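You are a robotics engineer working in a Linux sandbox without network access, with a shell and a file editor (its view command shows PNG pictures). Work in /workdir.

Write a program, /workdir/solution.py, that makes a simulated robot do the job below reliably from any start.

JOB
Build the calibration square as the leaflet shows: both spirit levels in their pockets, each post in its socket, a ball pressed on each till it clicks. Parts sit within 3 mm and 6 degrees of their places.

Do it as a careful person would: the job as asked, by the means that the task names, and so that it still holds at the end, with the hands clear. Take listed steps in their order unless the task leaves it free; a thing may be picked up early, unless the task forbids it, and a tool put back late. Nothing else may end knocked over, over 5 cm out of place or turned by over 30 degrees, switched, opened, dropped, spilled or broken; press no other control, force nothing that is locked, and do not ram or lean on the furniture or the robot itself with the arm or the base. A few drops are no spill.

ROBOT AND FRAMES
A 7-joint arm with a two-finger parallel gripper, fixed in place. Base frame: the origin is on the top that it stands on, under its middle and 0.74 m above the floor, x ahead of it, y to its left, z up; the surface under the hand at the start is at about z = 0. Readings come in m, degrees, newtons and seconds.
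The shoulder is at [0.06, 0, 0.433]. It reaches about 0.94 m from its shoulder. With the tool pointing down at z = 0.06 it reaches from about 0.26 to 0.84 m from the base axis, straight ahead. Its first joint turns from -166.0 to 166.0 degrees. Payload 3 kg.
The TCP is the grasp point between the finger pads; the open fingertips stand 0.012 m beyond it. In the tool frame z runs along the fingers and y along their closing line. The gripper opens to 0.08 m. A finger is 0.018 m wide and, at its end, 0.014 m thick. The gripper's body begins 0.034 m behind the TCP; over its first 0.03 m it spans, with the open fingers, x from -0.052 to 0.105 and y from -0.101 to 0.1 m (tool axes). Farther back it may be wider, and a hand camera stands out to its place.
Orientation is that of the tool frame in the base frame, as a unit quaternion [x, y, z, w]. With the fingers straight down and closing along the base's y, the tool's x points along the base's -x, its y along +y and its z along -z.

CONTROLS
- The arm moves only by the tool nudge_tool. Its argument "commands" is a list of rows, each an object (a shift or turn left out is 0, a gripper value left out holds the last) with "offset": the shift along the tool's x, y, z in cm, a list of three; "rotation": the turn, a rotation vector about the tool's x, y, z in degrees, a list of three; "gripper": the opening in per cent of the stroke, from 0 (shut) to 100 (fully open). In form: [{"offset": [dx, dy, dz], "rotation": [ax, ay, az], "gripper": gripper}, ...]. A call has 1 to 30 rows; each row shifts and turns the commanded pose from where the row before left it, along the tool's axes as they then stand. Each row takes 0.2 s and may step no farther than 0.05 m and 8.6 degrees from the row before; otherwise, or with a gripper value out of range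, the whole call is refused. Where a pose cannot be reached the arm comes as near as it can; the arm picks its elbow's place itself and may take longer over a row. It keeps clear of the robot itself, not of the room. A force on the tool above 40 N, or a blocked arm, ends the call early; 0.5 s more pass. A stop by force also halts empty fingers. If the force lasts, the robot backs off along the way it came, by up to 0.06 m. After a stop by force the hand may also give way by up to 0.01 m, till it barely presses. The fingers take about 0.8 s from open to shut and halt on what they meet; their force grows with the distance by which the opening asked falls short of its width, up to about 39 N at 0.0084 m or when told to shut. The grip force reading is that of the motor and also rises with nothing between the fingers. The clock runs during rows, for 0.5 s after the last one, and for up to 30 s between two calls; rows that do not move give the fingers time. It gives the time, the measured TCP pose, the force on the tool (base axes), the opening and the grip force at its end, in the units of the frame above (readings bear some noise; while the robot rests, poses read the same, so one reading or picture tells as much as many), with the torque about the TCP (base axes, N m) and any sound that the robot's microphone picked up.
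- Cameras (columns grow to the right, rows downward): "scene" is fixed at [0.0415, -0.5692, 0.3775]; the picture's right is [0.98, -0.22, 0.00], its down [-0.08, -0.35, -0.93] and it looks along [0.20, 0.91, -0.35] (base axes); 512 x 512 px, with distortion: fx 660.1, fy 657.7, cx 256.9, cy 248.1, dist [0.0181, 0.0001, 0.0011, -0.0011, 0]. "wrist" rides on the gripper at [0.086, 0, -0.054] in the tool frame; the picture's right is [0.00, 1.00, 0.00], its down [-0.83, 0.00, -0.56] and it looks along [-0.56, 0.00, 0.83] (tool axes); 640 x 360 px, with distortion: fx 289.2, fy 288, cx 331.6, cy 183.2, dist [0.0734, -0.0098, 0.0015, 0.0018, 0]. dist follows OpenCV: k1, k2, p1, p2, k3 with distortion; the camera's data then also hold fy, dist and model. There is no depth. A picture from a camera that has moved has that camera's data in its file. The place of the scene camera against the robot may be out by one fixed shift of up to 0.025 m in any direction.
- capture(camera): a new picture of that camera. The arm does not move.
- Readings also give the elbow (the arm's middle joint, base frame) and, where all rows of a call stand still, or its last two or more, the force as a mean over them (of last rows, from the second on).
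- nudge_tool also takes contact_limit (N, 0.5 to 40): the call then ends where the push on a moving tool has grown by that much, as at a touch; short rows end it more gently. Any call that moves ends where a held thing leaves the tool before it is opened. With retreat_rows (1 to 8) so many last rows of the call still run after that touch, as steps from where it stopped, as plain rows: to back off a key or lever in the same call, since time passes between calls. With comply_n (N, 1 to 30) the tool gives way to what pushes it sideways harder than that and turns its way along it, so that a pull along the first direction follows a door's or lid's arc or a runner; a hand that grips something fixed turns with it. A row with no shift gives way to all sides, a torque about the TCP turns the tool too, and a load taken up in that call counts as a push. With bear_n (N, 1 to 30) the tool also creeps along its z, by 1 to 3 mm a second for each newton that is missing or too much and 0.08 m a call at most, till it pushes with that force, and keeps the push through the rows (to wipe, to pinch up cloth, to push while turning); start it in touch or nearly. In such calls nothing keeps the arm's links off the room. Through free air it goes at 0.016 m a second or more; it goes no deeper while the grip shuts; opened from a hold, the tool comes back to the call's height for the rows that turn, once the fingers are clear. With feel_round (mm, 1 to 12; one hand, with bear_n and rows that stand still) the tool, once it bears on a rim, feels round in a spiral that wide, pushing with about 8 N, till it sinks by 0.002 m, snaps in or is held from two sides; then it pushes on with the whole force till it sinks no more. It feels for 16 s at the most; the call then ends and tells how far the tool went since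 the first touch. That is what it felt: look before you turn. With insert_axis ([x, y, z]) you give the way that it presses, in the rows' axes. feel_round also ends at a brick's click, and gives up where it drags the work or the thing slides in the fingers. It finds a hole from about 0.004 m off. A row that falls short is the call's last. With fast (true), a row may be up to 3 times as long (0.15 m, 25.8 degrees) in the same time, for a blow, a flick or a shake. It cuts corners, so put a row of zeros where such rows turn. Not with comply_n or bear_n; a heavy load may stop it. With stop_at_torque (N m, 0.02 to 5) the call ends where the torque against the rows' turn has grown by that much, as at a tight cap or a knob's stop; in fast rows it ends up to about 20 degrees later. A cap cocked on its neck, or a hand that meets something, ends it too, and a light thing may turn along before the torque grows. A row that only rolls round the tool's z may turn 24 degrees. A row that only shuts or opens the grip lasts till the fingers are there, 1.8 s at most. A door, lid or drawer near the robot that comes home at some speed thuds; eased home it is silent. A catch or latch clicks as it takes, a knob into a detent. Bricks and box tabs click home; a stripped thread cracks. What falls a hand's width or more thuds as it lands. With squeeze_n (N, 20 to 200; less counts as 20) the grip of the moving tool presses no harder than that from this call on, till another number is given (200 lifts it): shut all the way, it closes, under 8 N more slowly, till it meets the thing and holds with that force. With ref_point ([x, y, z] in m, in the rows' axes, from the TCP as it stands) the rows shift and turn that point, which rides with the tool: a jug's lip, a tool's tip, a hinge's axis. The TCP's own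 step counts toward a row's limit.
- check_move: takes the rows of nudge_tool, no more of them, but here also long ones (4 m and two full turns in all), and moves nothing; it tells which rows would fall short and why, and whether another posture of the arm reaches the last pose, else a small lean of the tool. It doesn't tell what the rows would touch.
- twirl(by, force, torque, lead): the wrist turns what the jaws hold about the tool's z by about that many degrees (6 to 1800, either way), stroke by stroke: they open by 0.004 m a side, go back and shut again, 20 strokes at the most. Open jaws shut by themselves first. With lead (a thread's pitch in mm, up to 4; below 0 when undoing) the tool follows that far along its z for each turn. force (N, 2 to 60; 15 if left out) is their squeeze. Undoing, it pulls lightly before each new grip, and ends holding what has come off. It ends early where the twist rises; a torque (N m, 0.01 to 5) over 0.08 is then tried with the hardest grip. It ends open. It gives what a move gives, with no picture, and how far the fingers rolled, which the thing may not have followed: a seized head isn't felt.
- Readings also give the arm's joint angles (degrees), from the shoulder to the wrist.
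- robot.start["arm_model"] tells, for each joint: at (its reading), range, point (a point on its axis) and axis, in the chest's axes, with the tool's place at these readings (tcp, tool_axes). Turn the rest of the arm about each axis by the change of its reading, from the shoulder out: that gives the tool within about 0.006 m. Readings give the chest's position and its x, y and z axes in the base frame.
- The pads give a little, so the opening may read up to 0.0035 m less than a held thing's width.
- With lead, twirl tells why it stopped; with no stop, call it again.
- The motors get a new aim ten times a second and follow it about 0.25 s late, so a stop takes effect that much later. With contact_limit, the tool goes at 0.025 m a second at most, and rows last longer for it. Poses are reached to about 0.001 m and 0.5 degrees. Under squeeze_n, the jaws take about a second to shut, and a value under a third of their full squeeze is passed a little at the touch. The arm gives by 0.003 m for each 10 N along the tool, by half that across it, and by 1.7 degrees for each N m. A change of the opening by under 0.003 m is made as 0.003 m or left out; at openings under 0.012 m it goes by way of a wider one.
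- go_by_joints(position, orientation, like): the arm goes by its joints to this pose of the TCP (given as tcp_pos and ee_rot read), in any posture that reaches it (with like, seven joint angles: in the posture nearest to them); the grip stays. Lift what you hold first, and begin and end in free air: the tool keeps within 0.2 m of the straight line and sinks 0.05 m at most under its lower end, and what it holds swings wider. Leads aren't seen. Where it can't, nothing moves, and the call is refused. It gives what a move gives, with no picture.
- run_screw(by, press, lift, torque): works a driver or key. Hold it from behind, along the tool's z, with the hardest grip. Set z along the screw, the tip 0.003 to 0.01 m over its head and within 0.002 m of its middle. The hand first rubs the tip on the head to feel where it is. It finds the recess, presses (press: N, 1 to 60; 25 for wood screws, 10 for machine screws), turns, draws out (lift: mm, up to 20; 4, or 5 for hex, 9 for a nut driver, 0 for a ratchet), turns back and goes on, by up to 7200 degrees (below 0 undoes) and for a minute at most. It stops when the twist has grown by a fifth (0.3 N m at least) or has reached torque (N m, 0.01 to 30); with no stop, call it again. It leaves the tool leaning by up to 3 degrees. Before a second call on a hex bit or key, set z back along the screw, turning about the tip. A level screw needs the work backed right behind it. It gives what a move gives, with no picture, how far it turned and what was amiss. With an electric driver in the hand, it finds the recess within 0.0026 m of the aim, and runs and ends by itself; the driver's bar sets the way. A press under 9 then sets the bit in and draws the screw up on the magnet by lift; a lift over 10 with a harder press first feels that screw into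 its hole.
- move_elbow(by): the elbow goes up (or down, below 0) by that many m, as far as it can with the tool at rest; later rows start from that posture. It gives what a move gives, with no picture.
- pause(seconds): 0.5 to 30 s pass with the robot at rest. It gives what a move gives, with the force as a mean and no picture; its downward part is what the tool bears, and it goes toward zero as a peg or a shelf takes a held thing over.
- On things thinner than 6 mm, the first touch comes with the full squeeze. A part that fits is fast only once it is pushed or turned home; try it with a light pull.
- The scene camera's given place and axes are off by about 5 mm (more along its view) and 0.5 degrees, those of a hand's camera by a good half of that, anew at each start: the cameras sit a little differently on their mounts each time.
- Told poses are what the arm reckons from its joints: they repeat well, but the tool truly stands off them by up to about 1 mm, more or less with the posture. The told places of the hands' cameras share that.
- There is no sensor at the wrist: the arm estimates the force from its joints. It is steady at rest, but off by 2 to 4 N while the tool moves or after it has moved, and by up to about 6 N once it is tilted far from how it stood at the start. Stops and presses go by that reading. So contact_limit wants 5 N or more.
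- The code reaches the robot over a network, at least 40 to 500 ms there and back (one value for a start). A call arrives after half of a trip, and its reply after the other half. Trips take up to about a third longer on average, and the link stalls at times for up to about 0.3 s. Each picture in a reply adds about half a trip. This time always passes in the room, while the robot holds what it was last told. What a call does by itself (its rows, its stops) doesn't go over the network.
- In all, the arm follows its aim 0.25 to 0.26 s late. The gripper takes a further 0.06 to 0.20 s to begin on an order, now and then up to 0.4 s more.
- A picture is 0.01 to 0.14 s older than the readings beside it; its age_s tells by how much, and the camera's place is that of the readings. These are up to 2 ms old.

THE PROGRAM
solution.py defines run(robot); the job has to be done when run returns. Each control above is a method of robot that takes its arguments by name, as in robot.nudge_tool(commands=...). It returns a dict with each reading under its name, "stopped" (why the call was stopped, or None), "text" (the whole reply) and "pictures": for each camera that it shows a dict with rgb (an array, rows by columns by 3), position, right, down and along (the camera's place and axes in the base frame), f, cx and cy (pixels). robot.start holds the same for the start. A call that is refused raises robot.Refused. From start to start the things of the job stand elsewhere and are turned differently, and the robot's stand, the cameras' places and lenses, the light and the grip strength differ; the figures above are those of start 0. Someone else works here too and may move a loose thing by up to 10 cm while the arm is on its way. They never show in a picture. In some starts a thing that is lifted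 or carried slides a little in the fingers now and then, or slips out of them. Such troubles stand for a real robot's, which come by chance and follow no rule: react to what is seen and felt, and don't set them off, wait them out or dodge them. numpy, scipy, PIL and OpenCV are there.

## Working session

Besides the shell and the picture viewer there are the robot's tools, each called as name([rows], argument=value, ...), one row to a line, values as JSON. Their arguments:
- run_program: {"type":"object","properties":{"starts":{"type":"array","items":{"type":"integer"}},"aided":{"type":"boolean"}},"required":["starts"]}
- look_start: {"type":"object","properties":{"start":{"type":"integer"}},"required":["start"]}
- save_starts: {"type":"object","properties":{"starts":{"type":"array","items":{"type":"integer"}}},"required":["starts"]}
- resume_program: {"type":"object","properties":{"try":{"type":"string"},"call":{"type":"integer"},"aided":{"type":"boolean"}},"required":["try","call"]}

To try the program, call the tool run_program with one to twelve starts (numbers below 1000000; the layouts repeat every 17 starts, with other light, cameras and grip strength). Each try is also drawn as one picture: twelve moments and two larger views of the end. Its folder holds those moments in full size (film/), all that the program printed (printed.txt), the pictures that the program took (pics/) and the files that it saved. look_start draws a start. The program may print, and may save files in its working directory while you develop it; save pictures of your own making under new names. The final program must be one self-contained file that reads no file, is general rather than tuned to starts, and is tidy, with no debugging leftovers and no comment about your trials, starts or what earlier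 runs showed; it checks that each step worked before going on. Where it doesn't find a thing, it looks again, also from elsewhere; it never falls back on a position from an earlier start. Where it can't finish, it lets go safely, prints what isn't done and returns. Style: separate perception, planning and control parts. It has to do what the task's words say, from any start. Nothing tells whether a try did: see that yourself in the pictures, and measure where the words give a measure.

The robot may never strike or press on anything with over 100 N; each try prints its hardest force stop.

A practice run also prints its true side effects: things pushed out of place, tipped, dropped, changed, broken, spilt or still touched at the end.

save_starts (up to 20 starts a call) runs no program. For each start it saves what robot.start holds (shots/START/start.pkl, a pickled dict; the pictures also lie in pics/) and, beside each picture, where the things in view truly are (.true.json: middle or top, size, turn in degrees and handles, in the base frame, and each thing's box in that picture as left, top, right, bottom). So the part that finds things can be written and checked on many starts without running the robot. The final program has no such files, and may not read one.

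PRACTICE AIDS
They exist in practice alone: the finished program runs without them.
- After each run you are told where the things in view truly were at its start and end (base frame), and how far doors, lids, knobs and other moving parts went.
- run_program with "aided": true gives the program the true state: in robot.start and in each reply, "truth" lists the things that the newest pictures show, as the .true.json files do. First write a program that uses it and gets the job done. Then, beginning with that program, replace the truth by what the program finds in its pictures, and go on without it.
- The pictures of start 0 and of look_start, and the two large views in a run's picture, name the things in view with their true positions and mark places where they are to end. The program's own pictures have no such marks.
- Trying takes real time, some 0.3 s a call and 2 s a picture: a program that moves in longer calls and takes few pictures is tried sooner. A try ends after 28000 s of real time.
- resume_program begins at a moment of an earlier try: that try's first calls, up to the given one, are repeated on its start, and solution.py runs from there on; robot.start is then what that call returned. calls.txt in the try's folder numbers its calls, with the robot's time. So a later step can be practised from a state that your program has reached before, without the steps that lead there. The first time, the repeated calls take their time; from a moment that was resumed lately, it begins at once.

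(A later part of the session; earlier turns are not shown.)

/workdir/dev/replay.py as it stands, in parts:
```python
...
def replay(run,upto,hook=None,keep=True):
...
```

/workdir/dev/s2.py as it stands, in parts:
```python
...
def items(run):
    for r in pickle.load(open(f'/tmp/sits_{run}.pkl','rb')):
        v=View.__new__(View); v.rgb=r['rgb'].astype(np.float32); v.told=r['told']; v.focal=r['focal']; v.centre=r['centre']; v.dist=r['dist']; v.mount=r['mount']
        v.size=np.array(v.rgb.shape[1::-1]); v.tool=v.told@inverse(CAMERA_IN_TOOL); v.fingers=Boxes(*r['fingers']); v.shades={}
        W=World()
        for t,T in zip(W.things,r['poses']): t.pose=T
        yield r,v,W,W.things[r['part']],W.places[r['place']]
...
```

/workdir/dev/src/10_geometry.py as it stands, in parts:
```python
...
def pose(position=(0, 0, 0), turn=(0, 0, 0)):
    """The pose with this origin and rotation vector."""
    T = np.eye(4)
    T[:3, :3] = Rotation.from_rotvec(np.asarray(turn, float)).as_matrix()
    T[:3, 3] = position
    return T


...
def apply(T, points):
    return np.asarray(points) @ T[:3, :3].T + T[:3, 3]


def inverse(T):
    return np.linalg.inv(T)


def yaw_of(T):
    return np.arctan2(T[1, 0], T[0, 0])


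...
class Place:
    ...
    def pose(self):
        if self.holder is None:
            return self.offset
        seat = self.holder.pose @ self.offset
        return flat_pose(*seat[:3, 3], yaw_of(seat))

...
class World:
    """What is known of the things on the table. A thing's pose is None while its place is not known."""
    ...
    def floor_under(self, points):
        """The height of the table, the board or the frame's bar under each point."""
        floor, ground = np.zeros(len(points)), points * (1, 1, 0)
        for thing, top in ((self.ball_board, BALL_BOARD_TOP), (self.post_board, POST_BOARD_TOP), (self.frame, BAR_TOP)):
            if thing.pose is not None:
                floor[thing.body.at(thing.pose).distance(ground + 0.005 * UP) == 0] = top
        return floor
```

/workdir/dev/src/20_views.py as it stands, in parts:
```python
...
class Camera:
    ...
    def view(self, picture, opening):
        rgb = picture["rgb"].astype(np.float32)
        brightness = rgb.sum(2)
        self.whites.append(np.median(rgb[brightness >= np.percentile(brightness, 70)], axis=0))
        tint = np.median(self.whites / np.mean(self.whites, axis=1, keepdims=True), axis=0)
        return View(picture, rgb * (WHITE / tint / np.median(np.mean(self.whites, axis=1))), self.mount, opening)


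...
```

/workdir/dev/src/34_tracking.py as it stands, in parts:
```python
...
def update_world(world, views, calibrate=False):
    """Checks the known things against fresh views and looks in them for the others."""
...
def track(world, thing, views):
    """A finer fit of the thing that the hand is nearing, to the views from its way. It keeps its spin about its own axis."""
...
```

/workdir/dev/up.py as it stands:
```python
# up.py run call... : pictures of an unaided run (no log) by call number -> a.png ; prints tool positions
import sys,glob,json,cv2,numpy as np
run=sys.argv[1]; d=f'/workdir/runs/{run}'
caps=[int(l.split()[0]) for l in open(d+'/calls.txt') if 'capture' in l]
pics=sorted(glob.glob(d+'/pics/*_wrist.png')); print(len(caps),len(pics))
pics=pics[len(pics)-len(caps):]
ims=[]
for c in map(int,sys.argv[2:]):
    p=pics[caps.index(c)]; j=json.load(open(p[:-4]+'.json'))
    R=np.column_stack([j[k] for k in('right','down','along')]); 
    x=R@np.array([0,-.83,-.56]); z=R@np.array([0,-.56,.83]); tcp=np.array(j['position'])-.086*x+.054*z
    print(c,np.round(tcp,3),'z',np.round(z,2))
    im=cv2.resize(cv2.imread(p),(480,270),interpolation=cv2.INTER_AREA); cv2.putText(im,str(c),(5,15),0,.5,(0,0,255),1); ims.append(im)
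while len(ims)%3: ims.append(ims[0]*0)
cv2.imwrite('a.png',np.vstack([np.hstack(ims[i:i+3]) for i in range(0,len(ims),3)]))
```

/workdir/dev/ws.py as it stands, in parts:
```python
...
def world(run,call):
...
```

View /workdir/dev/a.png

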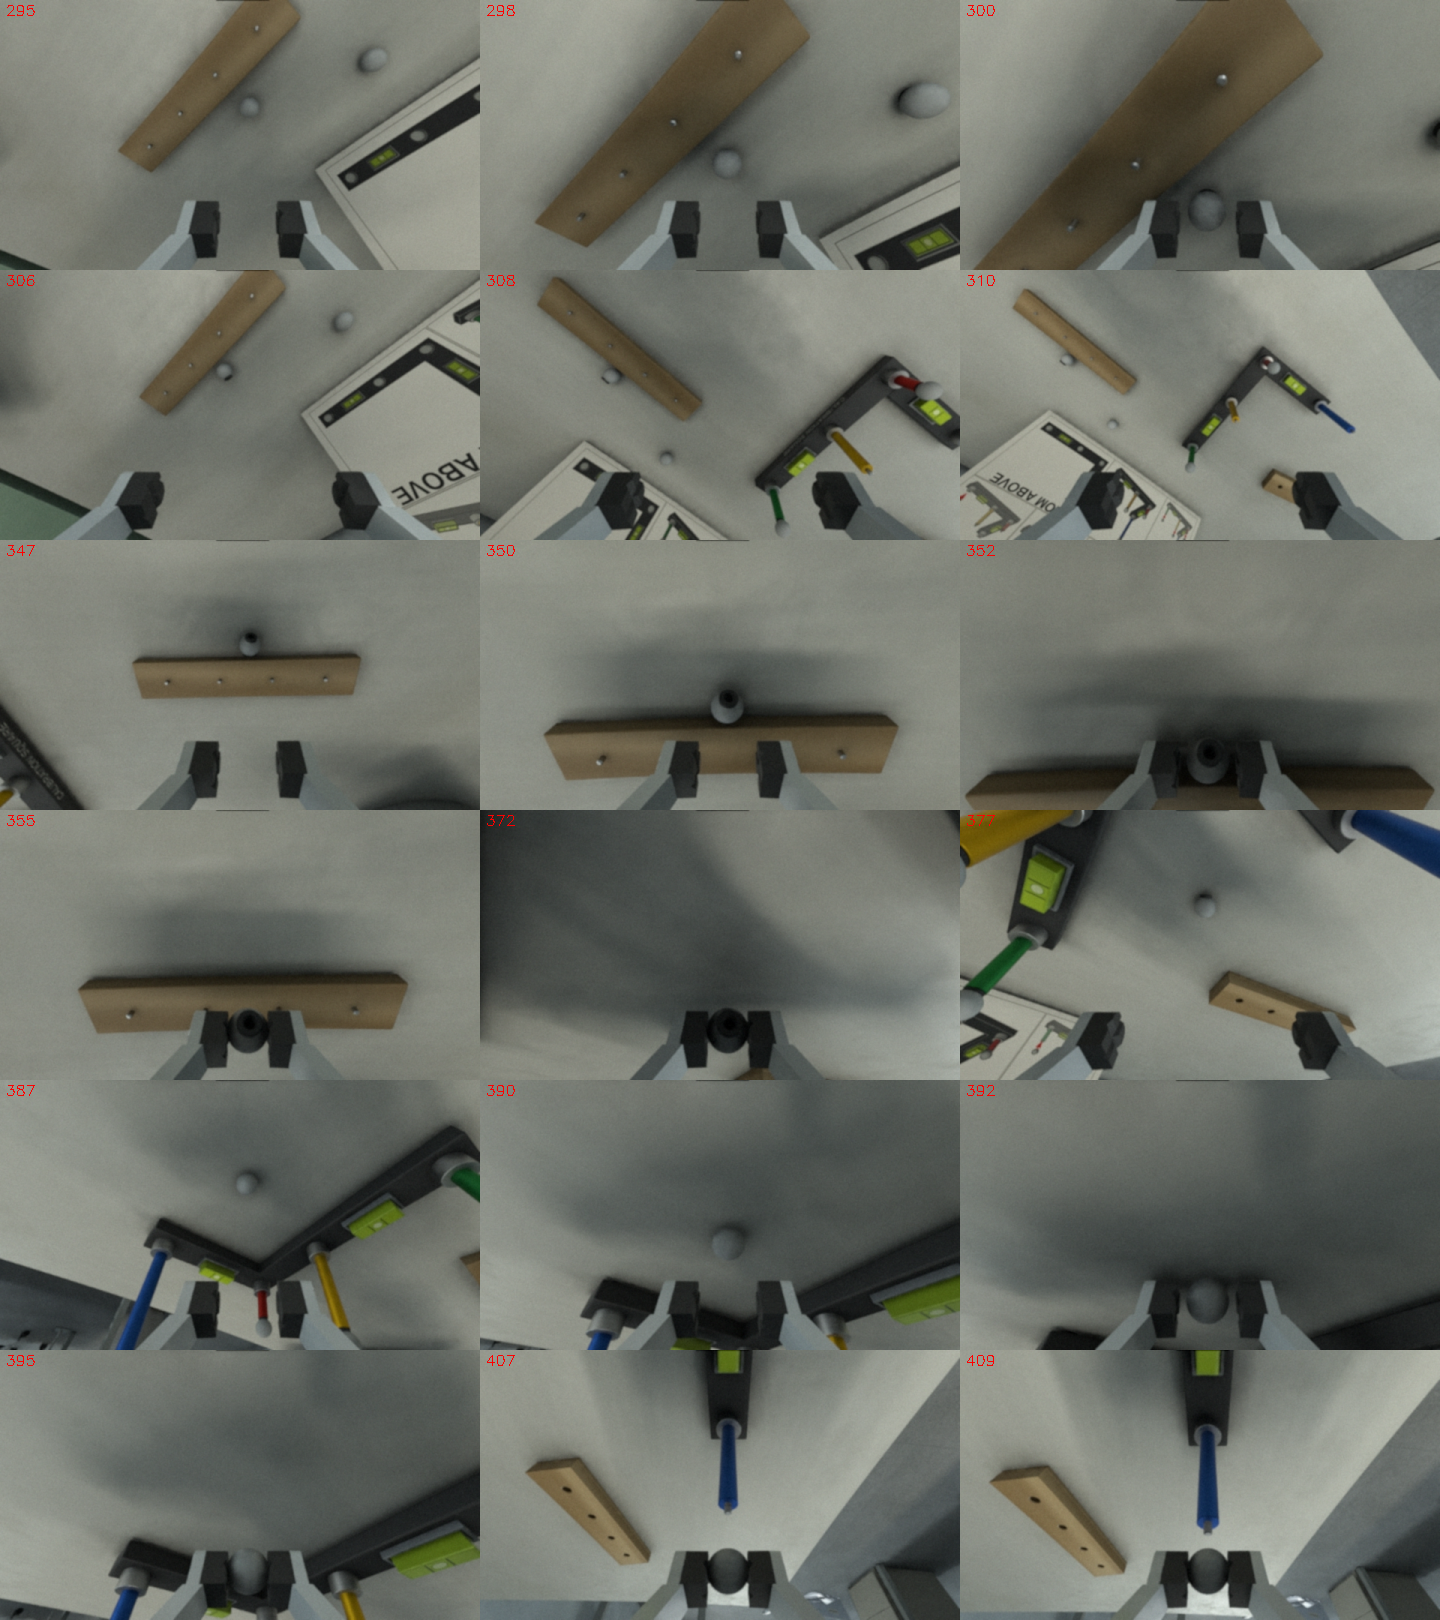

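```bash
cd /workdir/dev; cat src/32_parts.py
```

```text
# ----- Finding the parts -----

WELL_SEEN = 0.55
BALL_LIKE = 0.4
COLLAR_EVIDENCE = 0.3
STANDING_AXES, TOPPLED_AXES = directions(500)[:24], directions(500)[135:]


def occluders(world, part=None):
    """What may hide a part: all other solids, shrunk so that they do not hide what merely touches them."""
    return STAND + world.solids(part).grown(-0.001)


def best_views(views, point, blockers, count=6):
    """The views that show a point from nearest by."""
    showing = [view for view in views if view.sees(point[None], blockers, border=8)[0]]
    return sorted(showing, key=lambda view: np.linalg.norm(view.eye - point))[:count]


def resting_pose(world, part, T):
    """The nearest pose in which a post or a level can rest, and how far it may be from that; T if it may be propped on something."""
    x, y, z = T[:3, 3]
    floor, lean = world.floor_under(T[None, :3, 3])[0], lean_of(T)
    alone = clearance(part.body.at(T[None]), STAND + world.solids(part))[0] > 0.006
    if part.kind == "post" and lean < np.radians(8):
        heights = np.array([SPIGOT, POST_BOARD_TOP, SOCKET_TOP, SOCKET_TOP + SPIGOT])
        return pose((x, y, heights[np.abs(heights - z).argmin()])), [0.004, 0.004, 0.001, 0.012, 0.012, 0]
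    if part.kind == "post" and (alone or (abs(lean - np.pi / 2) < np.radians(5) and abs(z - floor - POST_RADIUS) < 0.004)):
        return pose_along((x, y, floor + POST_RADIUS), T[:3, 2] * (1, 1, 0)), [0.004, 0.004, 0.001, 0.01, 0.01, 0.1]
    if part.kind == "level" and abs(T[2, 0]) < (0.8 if alone else 0.1) and (alone or abs(z - floor - LEVEL_HALF[2]) < 0.004):
        roll = np.round(np.arctan2(T[2, 1], T[2, 2]) / (np.pi / 2)) * np.pi / 2
        return flat_pose(x, y, floor + LEVEL_HALF[2], yaw_of(T)) @ pose(turn=roll * EX), [0.004, 0.004, 0.001, 0, 0, 0.1]
    return T, [0.003, 0.003, 0.003, 0.1, 0.1, 0.1]


def blob_rays(view, colour):
    """The rays through the middles of the patches of one colour."""
    _, _, stats, middles = cv2.connectedComponentsWithStats(view.mask(colour).astype(np.uint8))
    middles = middles[1:][stats[1:, cv2.CC_STAT_AREA] >= 8]
    return view.rays(middles) if len(middles) else np.zeros((0, 3))


def coloured_spots(views, colour, blockers):
    """Places near the table that show a colour in two views or more, those seen most often first."""
    rays, points = [(view.eye, blob_rays(view, colour)) for view in views], [np.zeros((0, 3))]
    for (eye_a, rays_a), (eye_b, rays_b) in combinations(rays, 2):
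        meeting, miss = meeting_points(eye_a, rays_a[:, None], eye_b, rays_b[None])
        points.append(meeting[(miss < 0.008) & (meeting[..., 2] > -0.008) & (meeting[..., 2] < 0.15)])
    points, spots = np.vstack(points), []
    points = points[blockers.distance(points) > 0.008]
    while len(points) and len(spots) < 5:
        close = np.linalg.norm(points[:, None] - points, axis=2) < 0.014
        group = close[close.sum(1).argmax()]
        spots.append(np.median(points[group], axis=0))
        points = points[~group]
    return spots


def painted_surface(part):
    """Points on the coloured faces of a level or a post, and their normals, each as long as its patch is large."""
    if part.kind == "level":
        normals = np.repeat([EY, -EY, UP, -UP], 6, axis=0)
        return LEVEL_HALF[1] * normals + np.tile([-0.017, -0.012, -0.007, 0.007, 0.012, 0.017], 4)[:, None] * EX, normals
    length, round_ = POST_LENGTH[part.colour], circle(1.0, 0, count=6)
    points = [POST_RADIUS * round_ + share * length * UP for share in (0.1, 0.3, 0.5, 0.7, 0.9)] + [0.0042 * round_ + length * UP]
    return np.vstack(points), np.vstack(5 * [round_ * length / 0.013] + [np.tile(UP, (6, 1))])


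def colour_fill(views, part, poses, blockers):
    """For each pose, the share of the part that shows its colour. Faces seen at a slant count little, for they mirror the room."""
    poses = np.asarray(poses)
    points, normals = (vectors @ np.swapaxes(poses[:, :3, :3], 1, 2) for vectors in painted_surface(part))
    points += poses[:, None, :3, 3]
    hits, seen = 0.15, 0.5
    for view in views:
        weight = np.maximum((unit(normals) * unit(view.eye - points)).sum(2), 0) ** 3 * np.linalg.norm(normals, axis=2)
        weight[weight > 0] *= view.sees(points[weight > 0], blockers)
        hits = hits + (weight * sample(view.mask(part.colour), view.project(points))).sum(1)
        seen = seen + weight.sum(1)
    return hits / seen


def fit_coloured(world, part, views, guess, reaches=(6, 4, 2.5, 2), least_fill=0.14):
    """The pose of a level or a post near `guess`; no support unless the outline is filled with its colour."""
    start, spread = resting_pose(world, part, guess)
    fit = fit_outlines(views, part.outlines[:1], start, spread, occluders(world, part), reaches)
    return fit if colour_fill(views, part, [fit.pose], occluders(world, part))[0] > least_fill else Fit(guess, 0.0, fit.seen)


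def post_holes(world):
    """The mouths of the frame's sockets and of the post board's holes."""
    holes = [apply(world.frame.pose, (*socket, SOCKET_TOP)) for socket in SOCKETS.values()]
    if world.post_board.pose is not None:
        holes += [apply(world.post_board.pose, (x, 0, POST_BOARD_TOP)) for x in BOARD_STATIONS]
    return np.array(holes)


def likely_poses(world, part, spot):
    """Sets of poses that a level or a post with its middle near `spot` may have, the likeliest set first."""
    level_axes = circle(1.0, 0, count=72)[:36]
    floor = world.floor_under(spot[None])[0]
    if part.kind == "level":
        along = pose(turn=-np.pi / 2 * EY)
        yield [pose_along((*spot[:2], floor + LEVEL_HALF[2]), axis) @ along for axis in level_axes]
    else:
        along = pose(-POST_LENGTH[part.colour] / 2 * UP)
        yield [pose(min(post_holes(world), key=lambda hole: np.linalg.norm(hole - spot)))]
        yield [pose_along((*spot[:2], floor + POST_RADIUS), axis) @ along for axis in level_axes]
    yield [pose_along(spot, axis) @ along for axis in directions(1200)[:600]]


def fit_at_spot(world, part, views, spot):
    """The best fit of a level or a post whose middle is near `spot`."""
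    blockers, best = occluders(world, part), Fit(None, 0.0, 0.0)
    for handicap, poses in zip((0, 0.08, 0.16), likely_poses(world, part, spot)):
        fill = colour_fill(views, part, poses, blockers)
        if fill.max() > 0.4 and best.support < 0.75:
            fit = fit_coloured(world, part, views, poses[fill.argmax()], (8, 6, 4, 2.5, 2), 0.5)
            best = fit if fit.support - handicap > best.support else best
    if part.kind == "post" and best.support and lean_of(best.pose) > np.radians(45):
        ends = (best.pose, best.pose @ pose(POST_LENGTH[part.colour] * UP, np.pi * EY))
        best = best._replace(pose=max(ends, key=lambda T: steel_contrast(views, part, T, blockers)))
    elif part.kind == "post" and best.support:
        beside_hole = fit_coloured(world, part, views, shifted(best.pose, SPIGOT * UP), (8, 6, 4, 2.5, 2), 0.5)
        best = beside_hole if beside_hole.support > best.support + 0.04 else best
    return best


def steel_contrast(views, post, T, blockers):
    """The mean contrast along the outlines of a post's spigot and pin, which tells its two ends apart."""
    contrasts = [edge_offsets(view, shade, view.project(apply(T, points)), normals, 1.0)[1] for view in views
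                 for shade, _, points, normals in list(visible_contours(view, post.outlines, T, blockers))[1:] if len(points)]
    return np.minimum(np.concatenate(contrasts), 4 * EDGE_CONTRAST).mean() if contrasts else 0.0


def edge_directions(flat):
    """The edges of a laid-out picture as complex numbers whose angle is twice their direction."""
    flat = cv2.GaussianBlur(np.log(flat + 8), (0, 0), 0.6)
    slope = cv2.Sobel(flat, -1, 1, 0, scale=1 / 8) + 1j * cv2.Sobel(flat, -1, 0, 1, scale=1 / 8)
    return (slope ** 2 / (np.abs(slope) + 1e-6) / (np.abs(slope) + 0.025)).mean(2)


def round_spots(world, views):
    """Places on the table, the boards and the frame that are ringed by edges as a ball is, the roundest first."""
    cell, spots = 0.002, []
    patch = ground_grid((0, 0), 0.02, cell, 0)
    offset = patch[..., 1] + 1j * patch[..., 0]
    ring = np.exp(-((np.abs(offset) - BALL_RADIUS - 0.0005) / 0.002) ** 2)
    kernel = ring * np.exp(2j * np.angle(offset)) / ring.sum()
    for place, reach, floor in ((world.frame, 0.8, 0.0), (world.frame, 0.25, BAR_TOP),
                                (world.ball_board, 0.12, BALL_BOARD_TOP), (world.post_board, 0.12, POST_BOARD_TOP)):
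        if place.pose is not None:
            grid = ground_grid(place.pose[:3, 3], reach, cell, floor + BALL_HEIGHT)
            edges, weights = mosaic(views, lambda view: view.rgb, grid, world.tall_solids(), edge_directions)
            roundness = sum(cv2.filter2D(take(edges).astype(np.float32), -1, take(kernel).astype(np.float32)) for take in (np.real, np.imag))
            peaks = (roundness == cv2.dilate(roundness, np.ones((7, 7)))) & (roundness > 0.1) & (weights > 0.1)
            points = grid[peaks]
            borne = (floor == 0) | (place.body.at(place.pose).distance(points) < BALL_HEIGHT + 0.0005)
            free = borne & (world.floor_under(points) <= floor) & (world.solids(world.ball_board, world.post_board).distance(points) > 0.004)
            spots += zip(roundness[peaks][free], points[free])
    return [spot for _, spot in sorted(spots, key=lambda item: -item[0])[:40]]


def across_sight(view, centres):
    """For each centre: the ray to it, and two unit vectors across that ray."""
    ray = unit(centres - view.eye)[:, None]
    right = unit(np.cross(ray, UP + 1e-6 * EX))
    return ray, right, np.cross(right, ray)


def ball_shading(view, centres, blockers):
    """How well the picture round each centre matches a grey ball lit from above, over its own soft shadow."""
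    u, v = ground_grid((0, 0), 1.8, 0.2, 0).reshape(-1, 3).T[:2]
    u, v = u[np.hypot(u, v) < 1.85], v[np.hypot(u, v) < 1.85]
    ray, right, above = across_sight(view, centres)
    across = u[:, None] * right + v[:, None] * above
    height = across[..., 2] - ray[..., 2] * np.sqrt(np.maximum(1 - u * u - v * v, 0))
    to_floor = across - ray * (across[..., 2:] + BALL_HEIGHT / BALL_RADIUS) / np.minimum(ray[..., 2:], -0.1)
    inside = np.clip((1.08 - np.hypot(u, v)) / 0.16, 0, 1)
    expected = inside * (0.71 + 0.36 * height) + (1 - inside) * (1 - 1.1 / (to_floor ** 2).sum(2) ** 2)
    points = centres[:, None] + BALL_RADIUS * across
    rgb = sample(view.rgb, view.project(points))
    light = rgb.mean(2)
    usual = np.percentile(light[:, inside == 1], 70, axis=1, keepdims=True)
    black, grey = light < 0.4 * usual, (np.ptp(rgb, axis=2) < 0.17 * light + 4) & (rgb[..., 1] < 1.05 * light + 2)
    middle = len(centres) // 2
    behind = centres[middle] + 0.9 * BALL_RADIUS * to_floor[middle]
    shown = view.sees(points[middle], blockers) & ((inside == 1) | ~blockers.hide(view.eye, behind))
    weight = shown * (grey | (inside == 1)) * ~black + 1e-9
    a, b = (values - np.average(values, 1, weight, keepdims=True) for values in (light, expected))
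    match = (weight * a * b).sum(1) / np.sqrt((weight * (a * a + (0.025 * usual) ** 2)).sum(1) * (weight * b * b).sum(1) + 1e-9)
    plain = (grey | black)[:, inside == 1].mean(1) - np.maximum(black[:, inside == 1].mean(1) - 0.35, 0)
    return match * plain ** 2 * (usual[:, 0] > 0.25 * WHITE)


def ball_rim(view, centres, blockers):
    """For each centre, how much of a ball's outline round it lies on a sharp edge."""
    _, right, above = across_sight(view, centres)
    ring = circle(BALL_RADIUS, 0, count=64)
    points = centres[:, None] + ring[:, :1] * right + ring[:, 1:2] * above
    pixels = view.project(points)
    outward = unit(pixels - pixels.mean(1, keepdims=True))
    step = sum(weight * sample(view.rgb, pixels + offset * outward) for offset, weight in ((-3, -0.5), (-1, 1.5), (1, -1.5), (3, 0.5)))
    contrast = np.sqrt((step.reshape(len(centres), -1, 4, 3).mean(2) ** 2).mean(2))
    shown = view.sees(points[len(centres) // 2], blockers).reshape(-1, 4).all(1)
    return np.clip(contrast / EDGE_CONTRAST - 0.4, 0, 1) @ shown / max(shown.sum(), len(shown) / 2)


def fit_ball(world, ball, views, guess):
    """Where a ball rests near `guess`, by its shading and its rim. The support is how much more it is like a ball there than beside."""
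    blockers, centre = occluders(world, ball), guess[:3, 3]

    def mean(measure, centres):
        scores = [measure(view, centres.reshape(-1, 3), blockers) for view in views]
        return np.average(scores, 0, [sharpness(view.eye, centre) for view in views]).reshape(centres.shape[:-1])

    centres = ground_grid(centre, 0.008, 0.0005, centre[2])
    shading = zoom(mean(ball_shading, centres[::4, ::4]), len(centres) / len(centres[::4]), order=1)
    centre = centres.reshape(-1, 3)[(shading + mean(ball_rim, centres)).argmax()]
    around = np.insert(circle(0.011, centre[2], centre[:2], 16), 8, centre, axis=0)
    likeness = (mean(ball_shading, around) + mean(ball_rim, around)) / 2
    return Fit(shifted(guess, centre - guess[:3, 3]), likeness[8] - max(0.0, np.delete(likeness, 8).max()) / 2, 1.0)


def collar_cover(across, ray, axes):
    """For each axis of a ball, which lines of sight meet its collar first. They run along `ray` and pass its centre by `across`."""
    off, along, slant = (across ** 2).sum(2), np.moveaxis(across @ axes.T, 2, 0), (axes @ ray)[:, None, None] + 1e-6
    ends = (-BALL_HEIGHT - along) / slant, (-COLLAR_ROOT - along) / slant
    half = np.sqrt(np.maximum((along * slant) ** 2 - (1 - slant ** 2) * (off - along ** 2 - COLLAR_RADIUS ** 2), 0))
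    enter = np.maximum(np.minimum(*ends), (along * slant - half) / (1 - slant ** 2))
    leave = np.minimum(np.maximum(*ends), (along * slant + half) / (1 - slant ** 2))
    ball = np.where(off < BALL_RADIUS ** 2, -np.sqrt(np.abs(BALL_RADIUS ** 2 - off)), np.inf)
    return (enter < np.minimum(leave, ball)).astype(np.float32)


def collar_evidence(world, ball, view, centre):
    """For each toppled axis, how well the small dark patches round a ball match its collar, leaving out where a standing one shows."""
    cell, (ray, right, above) = 0.0006, (vectors[0, 0] for vectors in across_sight(view, centre[None]))
    across = ground_grid((0, 0), 0.017, cell, 0) @ [right, above, ray]
    off, points = np.linalg.norm(across, axis=2), (centre + across).reshape(-1, 3)
    before_dark = (STAND + FRAME_BARS.at(world.frame.pose) + view.fingers).grown(0.001).hide(view.eye, points + 0.05 * ray)
    shown = view.sees(points, occluders(world, ball)) & ((off.ravel() < BALL_RADIUS) | ~before_dark)
    light = sample(view.shade("light"), view.project(centre + across))
    around = cv2.morphologyEx(light, cv2.MORPH_CLOSE, cv2.getStructuringElement(cv2.MORPH_ELLIPSE, (9, 9)))
    black = (off < BALL_RADIUS) * 3 * (0.5 - light / max(np.percentile(light[off < 0.008], 70), 1))
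    dark = gaussian_filter(np.maximum(1 - light / np.maximum(around, 1), black).clip(0, 0.7), 1)
    blur = np.hypot(1, 1.2 * np.linalg.norm(view.eye - centre) / view.focal[0] / cell)
    expected = 0.6 * gaussian_filter(collar_cover(across, ray, TOPPLED_AXES), (0, blur, blur))
    standing = gaussian_filter(collar_cover(across, ray, STANDING_AXES).max(0), 2)
    weight = shown.reshape(off.shape) * np.maximum(1 - 2 * standing, 0) * (cell / 0.001) ** 2
    return (weight * expected * (dark - 0.04 - 0.3 * expected)).sum((1, 2))


def collar_pose(world, ball, views, T):
    """T turned to where the views show the ball's collar. If they show none, it lies as in T if they allow that, or else it stands."""
    centre = T[:3, 3]
    votes = np.array([collar_evidence(world, ball, view, centre) for view in views])
    plain_denials = np.minimum(votes + 0.5, 0)
    evidence = np.average(votes + 3 * plain_denials, 0, [sharpness(view.eye, centre) for view in views])
    among_pins = centre[2] > BALL_BOARD_TOP + BALL_HEIGHT / 2
    if evidence.max() > COLLAR_EVIDENCE * (3 if among_pins else 1):
        return pose_along(centre, TOPPLED_AXES[evidence.argmax()])
    as_before = TOPPLED_AXES @ T[:3, 2] > np.cos(np.radians(10))
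    return T if (evidence[as_before] > -COLLAR_EVIDENCE).any() else pose(centre)


def bubble_pose(world, level, views, T):
    """T rolled about the level's length so that z leaves the face with the bubble, or else the face seen least."""
    blockers, options = occluders(world, level), [T @ pose(turn=k * np.pi / 2 * EX) for k in (0, 1, -1, 2)]
    marks = np.array([(x, y, LEVEL_HALF[2]) for x in (0, -0.013, 0.013) for y in (-0.0012, 0.0012)])
    scores = []
    for option in options:
        points, score = apply(option, marks), 0.0
        for view in views:
            facing = unit(view.eye - points[0]) @ option[:3, 2]
            if facing > 0.3 and view.sees(points, blockers).all():
                rgb = sample(view.rgb, view.project(points))
                paleness = rgb[:, 2] / (rgb[:, 1] + 1)
                score += (paleness[:2].mean() - paleness[2:].mean() - 0.08) * facing * sharpness(view.eye, points[0])
        scores.append(score)
    return options[int(np.argmax(scores))]


def fit_raised_ball(world, ball, views, guess):
    """The pose of a ball on a post near `guess`; no support unless its outline is filled with grey."""
    fit = fit_outlines(views, ball.outlines[:1], guess, [0.002] * 3 + [0] * 3, occluders(world, ball), (4, 2.5, 2))
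    inside = fit.pose[:3, 3] + 0.7 * BALL_RADIUS * directions(80)
    rgb = np.vstack([sample(view.rgb, view.project(inside[view.sees(inside, occluders(world, ball))])) for view in views])
    return fit if (np.ptp(rgb, axis=1) < 0.25 * rgb.mean(1) + 4).sum() > 0.85 * len(rgb) else fit._replace(support=0.0)


def fit_part(world, part, views, guess):
    """The pose of a level, a post or a ball near `guess`."""
    if part.kind != "ball":
        return fit_coloured(world, part, views, guess)
    return (fit_raised_ball if guess[2, 3] > SOCKET_TOP + POST_LENGTH["red"] else fit_ball)(world, part, views, guess)


def turned_as_seen(world, part, views, T):
    """T turned so that its z axis shows which side a ball or a level turns up."""
    return {"ball": collar_pose, "level": bubble_pose}[part.kind](world, part, views, T) if part.kind != "post" else T


def find_coloured(world, part, views):
    """Finds a level or a post: in the holes that show its colour, or wherever else that colour shows."""
    blockers, fits = occluders(world, part), []
    spots = coloured_spots(views, part.colour, blockers.grown(-0.008) + world.tall_solids())
    if part.kind == "post":
        holes = post_holes(world)
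        fill = colour_fill(views, part, [pose(hole) for hole in holes], blockers)
        spots = [hole + POST_LENGTH[part.colour] / 2 * UP for hole in holes[fill > 0.4]] + spots
    for spot in spots:
        showing = best_views(views, spot, blockers)
        if len(showing) >= 2 and not any(fit.support > 0.75 for fit in fits):
            fits.append(fit_at_spot(world, part, showing, spot))
    fits = [fit for fit in fits if fit.support > WELL_SEEN and blockers.distance(part.body.at(fit.pose).poses[:1, :3, 3])[0] > 0]
    if fits:
        T = best_fit(fits).pose
        part.pose = turned_as_seen(world, part, best_views(views, T[:3, 3], blockers), T)


def find_balls(world, wanted, views):
    found = []
    for spot in round_spots(world, views):
        showing = best_views(views, spot, occluders(world), 4)
        if len(showing) >= 2 and np.linalg.norm(showing[0].eye - spot) < 0.55 and within_reach(spot[None])[0]:
            found.append((fit_ball(world, wanted[0], showing, pose(spot)), showing))
    for fit, showing in sorted(found, key=lambda item: -item[0].support):
        vacant = world.solids(world.ball_board, world.post_board).distance(fit.pose[None, :3, 3])[0] > 0.005
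        if wanted and vacant and fit.support > BALL_LIKE:
            ball = wanted.pop(0)
            ball.pose = collar_pose(world, ball, showing, fit.pose)


def within_reach(points):
    """Whether these places on the table are neither too far for the arm nor well under its stand."""
    covered = Boxes(STAND.poses[:1], STAND.halves[:1] + (-0.03, -0.03, 1)).distance(points) == 0
    return (np.linalg.norm(points - SHOULDER, axis=1) < 1.02) & ~covered
```

```bash
cd /workdir/dev; cat src/34_tracking.py; cat replay.py
```

```text
# ----- Keeping the world up to date -----

def refit(world, thing, views, guess):
    """A thing's fit to the views near the pose `guess`, or None if they show too little of that place."""
    blockers, middle = occluders(world, thing), apply(guess, thing.body.poses[0, :3, 3])
    showing = views if thing is world.frame else best_views(views, middle, blockers, 4 if thing in world.parts else 12)
    if sum(sharpness(view.eye, middle) for view in showing) < 0.5:
        return None
    if thing in world.parts:
        fit = fit_part(world, thing, showing, guess)
    else:
        fit = fit_outlines(showing, thing.outlines, flat_pose(*guess[:2, 3], 0, yaw_of(guess)), [0.004, 0.004, 0.0003, 0, 0, 0.03], blockers, (5, 3, 2))
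    return fit if fit.seen * len(showing) > 0.35 else None


def check_thing(world, thing, views):
    """Refines a thing's pose from the views that show it; forgets the pose if they show that it is not there."""
    fit = refit(world, thing, views, thing.pose)
    if fit is None:
        return
    if fit.support < {"ball": BALL_LIKE, "level": 0.6, "post": 0.5}.get(thing.kind, 0.4):
        thing.forget()
    elif thing in world.parts:
        thing.pose = turned_as_seen(world, thing, best_views(views, thing.middle, occluders(world, thing), 4), fit.pose)
    else:
        thing.pose = fit.pose


def is_in(part, T, place):
    """Whether a part in the pose T is in this place. A post can stand that near only in its socket."""
    seat = place.pose
    askew = max(lean_of(T), np.arcsin(abs(T[:3, 0] @ seat[:3, 1])) if part.kind == "level" else 0)
    return not part.suspect and gap_between(T, seat) < (0.003 if part.kind == "level" else 0.006) and askew < np.radians(6)


def sits_at(world, part, place, view):
    """Whether one view shows the part in the place; None if it cannot tell."""
    fit = refit(world, part, [view], place.holder.pose @ place.offset)
    least_support = 0.85 if part.kind == "level" else 0.35
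    if fit is None or (part.kind == "post" and 0 < fit.support < least_support):
        return None
    return bool(fit.support > least_support and is_in(part, fit.pose, place))


def check_place(world, place, views):
    """Frees a place that the views show without its part, and notes a missing part that they show in it."""
    part = place.occupant or next((part for part in place.parts if part in world.missing and part.last_seen is not None), None)
    if part is None or not place.ready or any(other.pose is not None and other is not part and gap_between(other.pose, place.pose) < 0.01 for other in place.parts):
        return
    showing = best_views(views, place.pose[:3, 3], occluders(world, part), 4)
    verdicts = [sits_at(world, part, place, view) for view in showing]
    if part.place is place and verdicts.count(False) >= 2 and verdicts.count(True) <= (part.kind == "level"):
        part.forget()
    elif part.place is None and part.kind != "post" and verdicts.count(True) > max(1, verdicts.count(False)):
        part.pose = turned_as_seen(world, part, showing, place.pose)
        part.place = place if part.kind != "ball" and lean_of(part.pose) < 0.1 else None


def update_world(world, views, calibrate=False):
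    """Checks the known things against fresh views and looks in them for the others."""
    if world.frame.pose is not None and not calibrate:
        check_thing(world, world.frame, views)
    if world.frame.pose is None or calibrate:
        find_frame(world, views, calibrate)
    if world.frame.pose is None:
        return
    if world.leaflet.pose is None:
        find_leaflet(world, views)
    world.settle()
    for thing in [world.post_board, world.ball_board] + world.parts:
        if thing.pose is not None and thing.place is None:
            check_thing(world, thing, views)
    for place in world.places:
        check_place(world, place, views)
    if world.post_board.pose is None or world.ball_board.pose is None:
        find_boards(world, views)
    for part in sorted(world.levels + list(world.posts.values()), key=lambda part: -POST_LENGTH.get(part.colour, 0)):
        if part in world.missing:
            find_coloured(world, part, views)
        if part.pose is not None and part.place is None:
            part.place = next((place for place in world.places if part in place.parts and not place.occupant and is_in(part, part.pose, place)), None)
    world.settle()
    lost_balls = [ball for ball in world.balls if ball in world.missing]
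    if lost_balls:
        find_balls(world, lost_balls, views)


def is_gone(world, thing, view):
    """Whether this view plainly does not show a thing where it was. At a flat angle, the frame's bars show better than its sockets."""
    fit = refit(world, thing, [view], thing.pose)
    if fit is None or fit.support >= (0.35 if thing.kind == "ball" else 0.25):
        return False
    return thing is not world.frame or fit_outlines([view], BAR_OUTLINES, thing.pose, [0.003, 0.003, 0, 0, 0, 0.02], occluders(world, thing)).support < 0.4


def in_any_shade(outlines):
    """These outlines, to be fitted to edges of any kind: less choosy, but true where a part's flank mirrors the room."""
    return [outline._replace(shade="any") for outline in outlines]


def track(world, thing, views):
    """A finer fit of the thing that the hand is nearing, to the views from its way. It keeps its spin about its own axis."""
    start, blockers = thing.pose, occluders(world, thing)
    if thing.kind == "ball":
        rough = fit_part(world, thing, views[:2], start)
        fine = fit_outlines(views[1:], thing.outlines[:1], rough.pose, [0.001] * 3 + [0] * 3, blockers, (4, 2.5, 2)) if views[1:] else rough
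        return rough._replace(pose=fine.pose)
    flat = thing not in world.parts or (thing.kind == "level" and np.abs(start[2, 1:3]).max() > 0.999)
    turns = [0, 0, 0.05] if flat else [0.015, 0.015, 0] if lean_of(start) < np.radians(8) else [0.03, 0.03, 0.05]
    outlines = thing.outlines[:1] if thing in world.parts else thing.outlines + (BAR_OUTLINES if thing is world.frame else [])

    def fit_from(T):
        return fit_outlines(views, outlines, T, [0.003, 0.003, 0.001] + turns, blockers, (7, 4, 2.5, 2))

    fit = fit_from(start)
    if thing.place is None or fit.support > 0.65:
        return fit
    return best_fit([fit] + [fit_from(shifted(start, 0.003 * side)) for side in (EX, -EX, EY, -EY)])


def lies_as_thought(world, part, views):
    """Whether these near views agree on which side a part turns up. If not, the part's pose is put right."""
    seen = turned_as_seen(world, part, views, part.pose)
    agree = seen[:3, 2] @ part.pose[:3, 2] > np.cos(np.radians(25))
    part.pose = part.pose if agree else seen
    return agree


def colour_cover(view, part, poses):
    """For each pose, how many pixels of the part's colour its outline covers, less a share of all that it covers."""
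    mask, covers = view.mask(part.colour), []
    for T in poses:
        ring = cv2.convexHull(view.project(apply(T, part.outlines[0].points)).astype(np.float32))
        shape = cv2.fillConvexPoly(np.zeros(mask.shape, np.uint8), np.round(8 * ring).astype(np.int32), 1, shift=3)
        covers.append((cv2.mean(mask, shape)[0] - 0.15) * cv2.countNonZero(shape))
    return np.array(covers)


def slipped_poses(view, hold, down):
    """The likeliest poses that a held part may have come to: swung round the grip, shifted along its length, or slid down."""
    part, start, grip, closing = hold.part, view.tool @ hold.offset, view.tool[:3, 3], view.tool[:3, 1]
    if part.kind == "ball":
        return [shifted(start, drop * down) for drop in np.arange(-0.006, 0.007, 0.003)]
    length, middle = start[:3, 0 if part.kind == "level" else 2], apply(start, part.body.poses[0, :3, 3])
    pivot = middle + (grip - middle) @ length * length
    axis = np.copysign(1, np.cross(middle - pivot, down) @ closing) * closing

    def swung(degrees):
        return [pose(pivot, angle * axis) @ shifted(start, -pivot) for angle in np.radians(degrees)]

    def likeliest(poses, count):
        poses = [T for T in poses if part.body.at(T).distance(grip[None])[0] < FINGERTIP]
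        return [poses[k] for k in np.argsort(-colour_cover(view, part, poses))[:count]]

    sticks_out = abs(length @ down) < 0.9 and abs(length @ closing) < 0.5
    shifts = [shifted(start, shift * length) for shift in np.arange(-0.012, 0.013, 0.002) if sticks_out]
    slides = [shifted(T, drop * down) for T in swung(range(0, 49, 3) if sticks_out else [0]) for drop in np.arange(0, 0.022, 0.002)]
    return swung([-3, 3]) + likeliest(shifts, 4) + likeliest(slides, 6)


def fit_hold(view, hold):
    """How a part now sits between the fingers, and the support for that. It is taken to have stayed put unless it plainly has not."""
    part, start, closing = hold.part, view.tool @ hold.offset, view.tool[:3, 1]
    outlines = part.outlines if part.kind == "ball" else in_any_shade(part.outlines)
    down = unit((UP @ closing) * closing - UP)
    axes = np.column_stack([np.cross(closing, down), closing, down])

    def fit_from(T, slide, swing):
        return fit_outlines([view], outlines, T, [0.0004, 0.001, slide, 0.02, swing, 0.02], reaches=(5, 3, 2), axes=axes)

    stayed, moved = fit_from(start, 0.0004, 0.015), [fit_from(T, 0.002, 0.03) for T in slipped_poses(view, hold, down)]
    fits = [stayed] + [fit for fit in moved if fit.support > WELL_SEEN]
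    strain = [6 * gap_between(start, fit.pose) + 0.2 * np.linalg.norm(turn_between(start, fit.pose)) for fit in fits]
    merit = np.array([fit.support + 0.07 * (fit is stayed) for fit in fits]) - strain
    if part.kind != "ball":
        cover = colour_cover(view, part, [fit.pose for fit in fits])
        merit += cover / max(cover.max(), 200)
    fit = fits[merit.argmax()]
    return fit._replace(pose=inverse(view.tool) @ fit.pose)


# replay(run, upto): runs the try's own solution.py on its logged replies; returns the namespace, the Job, and all views by call
import pickle,cv2,numpy as np,re,sys,io,contextlib
class Stop(BaseException): pass
class Rob:
    class Refused(Exception): pass
    def __init__(s,L,upto): s.L=L; s.i=0; s.upto=upto; s.start=s.dec(L[0][2])
    def dec(s,r):
        for p in r.get('pictures',{}).values():
            if p['rgb'].ndim<3: p['rgb']=cv2.imdecode(p['rgb'],1)
        return r
    def __getattr__(s,n):
        def call(**k):
            s.i+=1
            if s.i>s.upto or s.i>=len(s.L): raise Stop
            m,kk,r=s.L[s.i]
            assert m==n,(s.i,m,n)
            if 'refused' in r: raise s.Refused(r['refused'])
            return s.dec(r)
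        return call
def replay(run,upto,hook=None,keep=True):
    src=open(f'/workdir/runs/{run}/solution.py').read().split('import pickle, time, traceback')[0]
    G={'__name__':'__main__'}; exec(compile(src,'sol','exec'),G)
    L=pickle.load(open(f'/workdir/runs/{run}/log.pkl','rb')); R=Rob(L,upto); V={}
    look=G['Arm'].look
    def lk(s):
        v=look(s)
        if keep: V[R.i]=v
        v.truth=L[R.i][2].get('truth'); return v
    G['Arm'].look=lk
    if hook: hook(G,R)
    J=G['Job'](R)
    try: J.run()
    except Stop: pass
    return G,J,V,L
```

```bash
cd /workdir/dev; cat > ur.py <<'E'
# views of an unaided run from its saved pictures
import glob,json,cv2,numpy as np
np.set_printoptions(precision=4,suppress=True,linewidth=170)
def load(src=None):
    s=open(src).read() if src else ''.join(open(f).read() for f in sorted(glob.glob('/workdir/dev/src/*.py')))
    G={'__name__':'__main__'}; exec(compile(s,'sol','exec'),G); return G
class Pics:
    def __init__(s,G,run):
        d=f'/workdir/runs/{run}'; s.cam=G['Camera']()
        s.caps=[int(l.split()[0]) for l in open(d+'/calls.txt') if 'capture' in l]
        p=sorted(glob.glob(d+'/pics/*_wrist.png')); s.p=p[len(p)-len(s.caps):]
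    def __call__(s,c,opening=.08):
        p=s.p[s.caps.index(c)]; j=json.load(open(p[:-4]+'.json')); j['rgb']=cv2.imread(p)[...,::-1]
        return s.cam.view(j,opening)
E
cat > u1.py <<'E'
from ur import *
G=load(); globals().update({k:v for k,v in G.items() if k[0]!='_'})
P=Pics(G,'036_start228'); print(P.caps[:16]); print(open('/workdir/runs/036_start228/calls.txt').read().split('\n')[:32])
w=World(); V=[]
for n in (5,8,11):
    V+=[P(c) for c in P.caps[len(V):n]]
    update_world(w,V,calibrate=True); print(n,[None if b.pose is None else b.pose[:3,3] for b in w.balls], None if w.ball_board.pose is None else (w.ball_board.pose[:3,3],np.degrees(yaw_of(w.ball_board.pose))))
import pickle
b=min(w.balls,key=lambda b:np.linalg.norm(b.pose[:2,3]-(.429,-.056)))
print('in board',apply(inverse(w.ball_board.pose),b.pose[:3,3]))
vs=[]
for c,o in((295,.04),(298,.04),(300,.04)):
    vs.append(P(c,o)); f=track(w,b,vs); b.pose=f.pose; print(c,f.pose[:3,3],f.support,apply(inverse(w.ball_board.pose),b.pose[:3,3]))
E
OMP_NUM_THREADS=1 python u1.py
```

```text
[1, 4, 6, 8, 10, 13, 16, 19, 21, 24, 27, 30, 33, 36, 40, 43]
['1 0.2 s capture', '2 1.7 s nudge_tool', '3 3.5 s go_by_joints', '4 3.9 s capture', '5 7.1 s go_by_joints', '6 7.6 s capture', '7 10.9 s go_by_joints', '8 11.3 s capture', '9 14.8 s go_by_joints', '10 15.2 s capture', '11 27.1 s go_by_joints', '12 31.2 s go_by_joints', '13 31.6 s capture', '14 33.6 s go_by_joints', '15 35.5 s go_by_joints', '16 35.8 s capture', '17 37.8 s go_by_joints', '18 40.3 s go_by_joints', '19 40.7 s capture', '20 48.3 s go_by_joints', '21 48.6 s capture', '22 51.0 s go_by_joints', '23 53.0 s go_by_joints', '24 53.4 s capture', '25 55.7 s go_by_joints', '26 57.7 s go_by_joints', '27 58.1 s capture', '28 65.0 s go_by_joints', '29 67.7 s go_by_joints',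 '30 68.1 s capture', '31 70.9 s go_by_joints', '32 73.7 s go_by_joints']
5 [array([0.4292, 0.0803, 0.0105]), array([0.3407, 0.1613, 0.0105]), array([ 0.4287, -0.0547,  0.0105]), array([ 0.4248, -0.0406,  0.0225])] (array([ 0.3818, -0.0446,  0.    ]), np.float64(45.32307563152763))
8 [array([0.4292, 0.0823, 0.0105]), array([0.3412, 0.1613, 0.0105]), array([ 0.4287, -0.0547,  0.0105]), array([ 0.4268, -0.0476,  0.0225])] (array([ 0.3806, -0.0441,  0.0004]), np.float64(44.95487710655963))
11 [array([0.4277, 0.0823, 0.0105]), array([0.3412, 0.1613, 0.0105]), array([ 0.4287, -0.0547,  0.0105]), array([ 0.4283, -0.0506,  0.0225])] (array([ 0.3809, -0.0435,  0.0011]), np.float64(45.009714042654636))
in board [ 0.0258 -0.0418  0.0094]
295 [ 0.4272 -0.0587  0.0105] 0.23358195621777905 [ 0.0219 -0.0435  0.0094]
298 [ 0.4292 -0.0617  0.0105] 0.17999246630977642 [ 0.0212 -0.0471  0.0094]
300 [ 0.4283 -0.0573  0.0101] 0.28644089413945845 [ 0.0237 -0.0434  0.009 ]
```

```bash
cd /workdir/dev; cat > u2.py <<'E'
# fits of balls that a "borne" check would reject, against the truth
import sys,numpy as np
from replay import replay
np.set_printoptions(precision=3,suppress=True,linewidth=170)
for run in sys.argv[1:]:
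    rows=[]
    def hook(G,R):
        f=G['fit_ball']
        def g(world,ball,views,guess):
            r=f(world,ball,views,guess); c=r.pose[:3,3]
            if r.support>.25:
                fl=world.floor_under(G['circle'](0.003,0,c[:2],8)); miss=np.abs(fl+G['BALL_HEIGHT']-c[2]).min()
                T=[np.array(t['centre']) for q in R.L[max(0,R.i-40):R.i+1] for t in q[2].get('truth') or [] if t['name']=='marker ball']
                t=min(T,key=lambda t:np.linalg.norm(t-c)) if T else np.ones(3)
                rows.append((R.i,r.support,miss,np.linalg.norm(t-c),c.copy(),t))
            return r
        G['fit_ball']=g
    try: replay(run,9999,hook,keep=False)
    except AssertionError as e: print(run,'diverged',e)
    true=[r for r in rows if r[3]<.007]
    print(run,len(rows),'fits,',len(true),'true; worst height miss of a true one %.4f'%max(r[2] for r in true),flush=True)
    for r in rows:
        if r[2]>.004 and (r[1]>.4 or r[3]<.007) or (r[1]>.4 and r[3]>.007): print('   call %d sup %.2f miss %.3f err %.3f'%r[:4],r[4],r[5],flush=True)
E
export OMP_NUM_THREADS=1 OPENBLAS_NUM_THREADS=1
(python u2.py 034_start120 034_start121 034_start122 034_start123 034_start124 034_start125 032_start110 032_start111 032_start112 032_start113 032_start114 2>&1 | grep -v "^At \|^Back\|^Not done" > o1.txt &
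python u2.py 034_start126 034_start127 034_start128 034_start133 034_start99 034_start116 032_start107 032_start115 032_start117 032_start118 032_start119 2>&1 | grep -v "^At \|^Back\|^Not done" > o2.txt; wait); cat o1.txt o2.txt
```

```text
Still running in the background as job /tmp/bash_jobs.1000/2bea9d2c48f2 (pid 21515).
```

```bash
cd /workdir/dev; OMP_NUM_THREADS=1 python up.py 036_start228 433 452 476 492 497 502 504 512 515 519 522 524 527 543 561 | tail -15
```

```text
433 [0.482 0.385 0.2  ] z [ 0.09  0.12 -0.99]
452 [0.485 0.391 0.151] z [-0.12  0.08 -0.99]
476 [0.489 0.388 0.2  ] z [-0.13  0.08 -0.99]
492 [0.629 0.244 0.062] z [-0.14 -0.04 -0.99]
497 [0.623 0.244 0.024] z [-0.13 -0.04 -0.99]
502 [0.639 0.248 0.133] z [-0.14 -0.04 -0.99]
504 [0.703 0.283 0.22 ] z [ 0.2  -0.   -0.98]
512 [0.626 0.242 0.133] z [-0.  0. -1.]
515 [0.623 0.242 0.052] z [ 0.01  0.   -1.  ]
519 [0.625 0.242 0.137] z [-0.48 -0.14 -0.87]
522 [0.627 0.244 0.054] z [-0.48 -0.15 -0.87]
524 [0.627 0.244 0.019] z [-0.47 -0.15 -0.87]
527 [0.627 0.244 0.065] z [-0.48 -0.15 -0.87]
543 [0.622 0.287 0.122] z [-0.48  0.15 -0.87]
561 [0.57  0.301 0.062] z [-0.14  0.03 -0.99]
```

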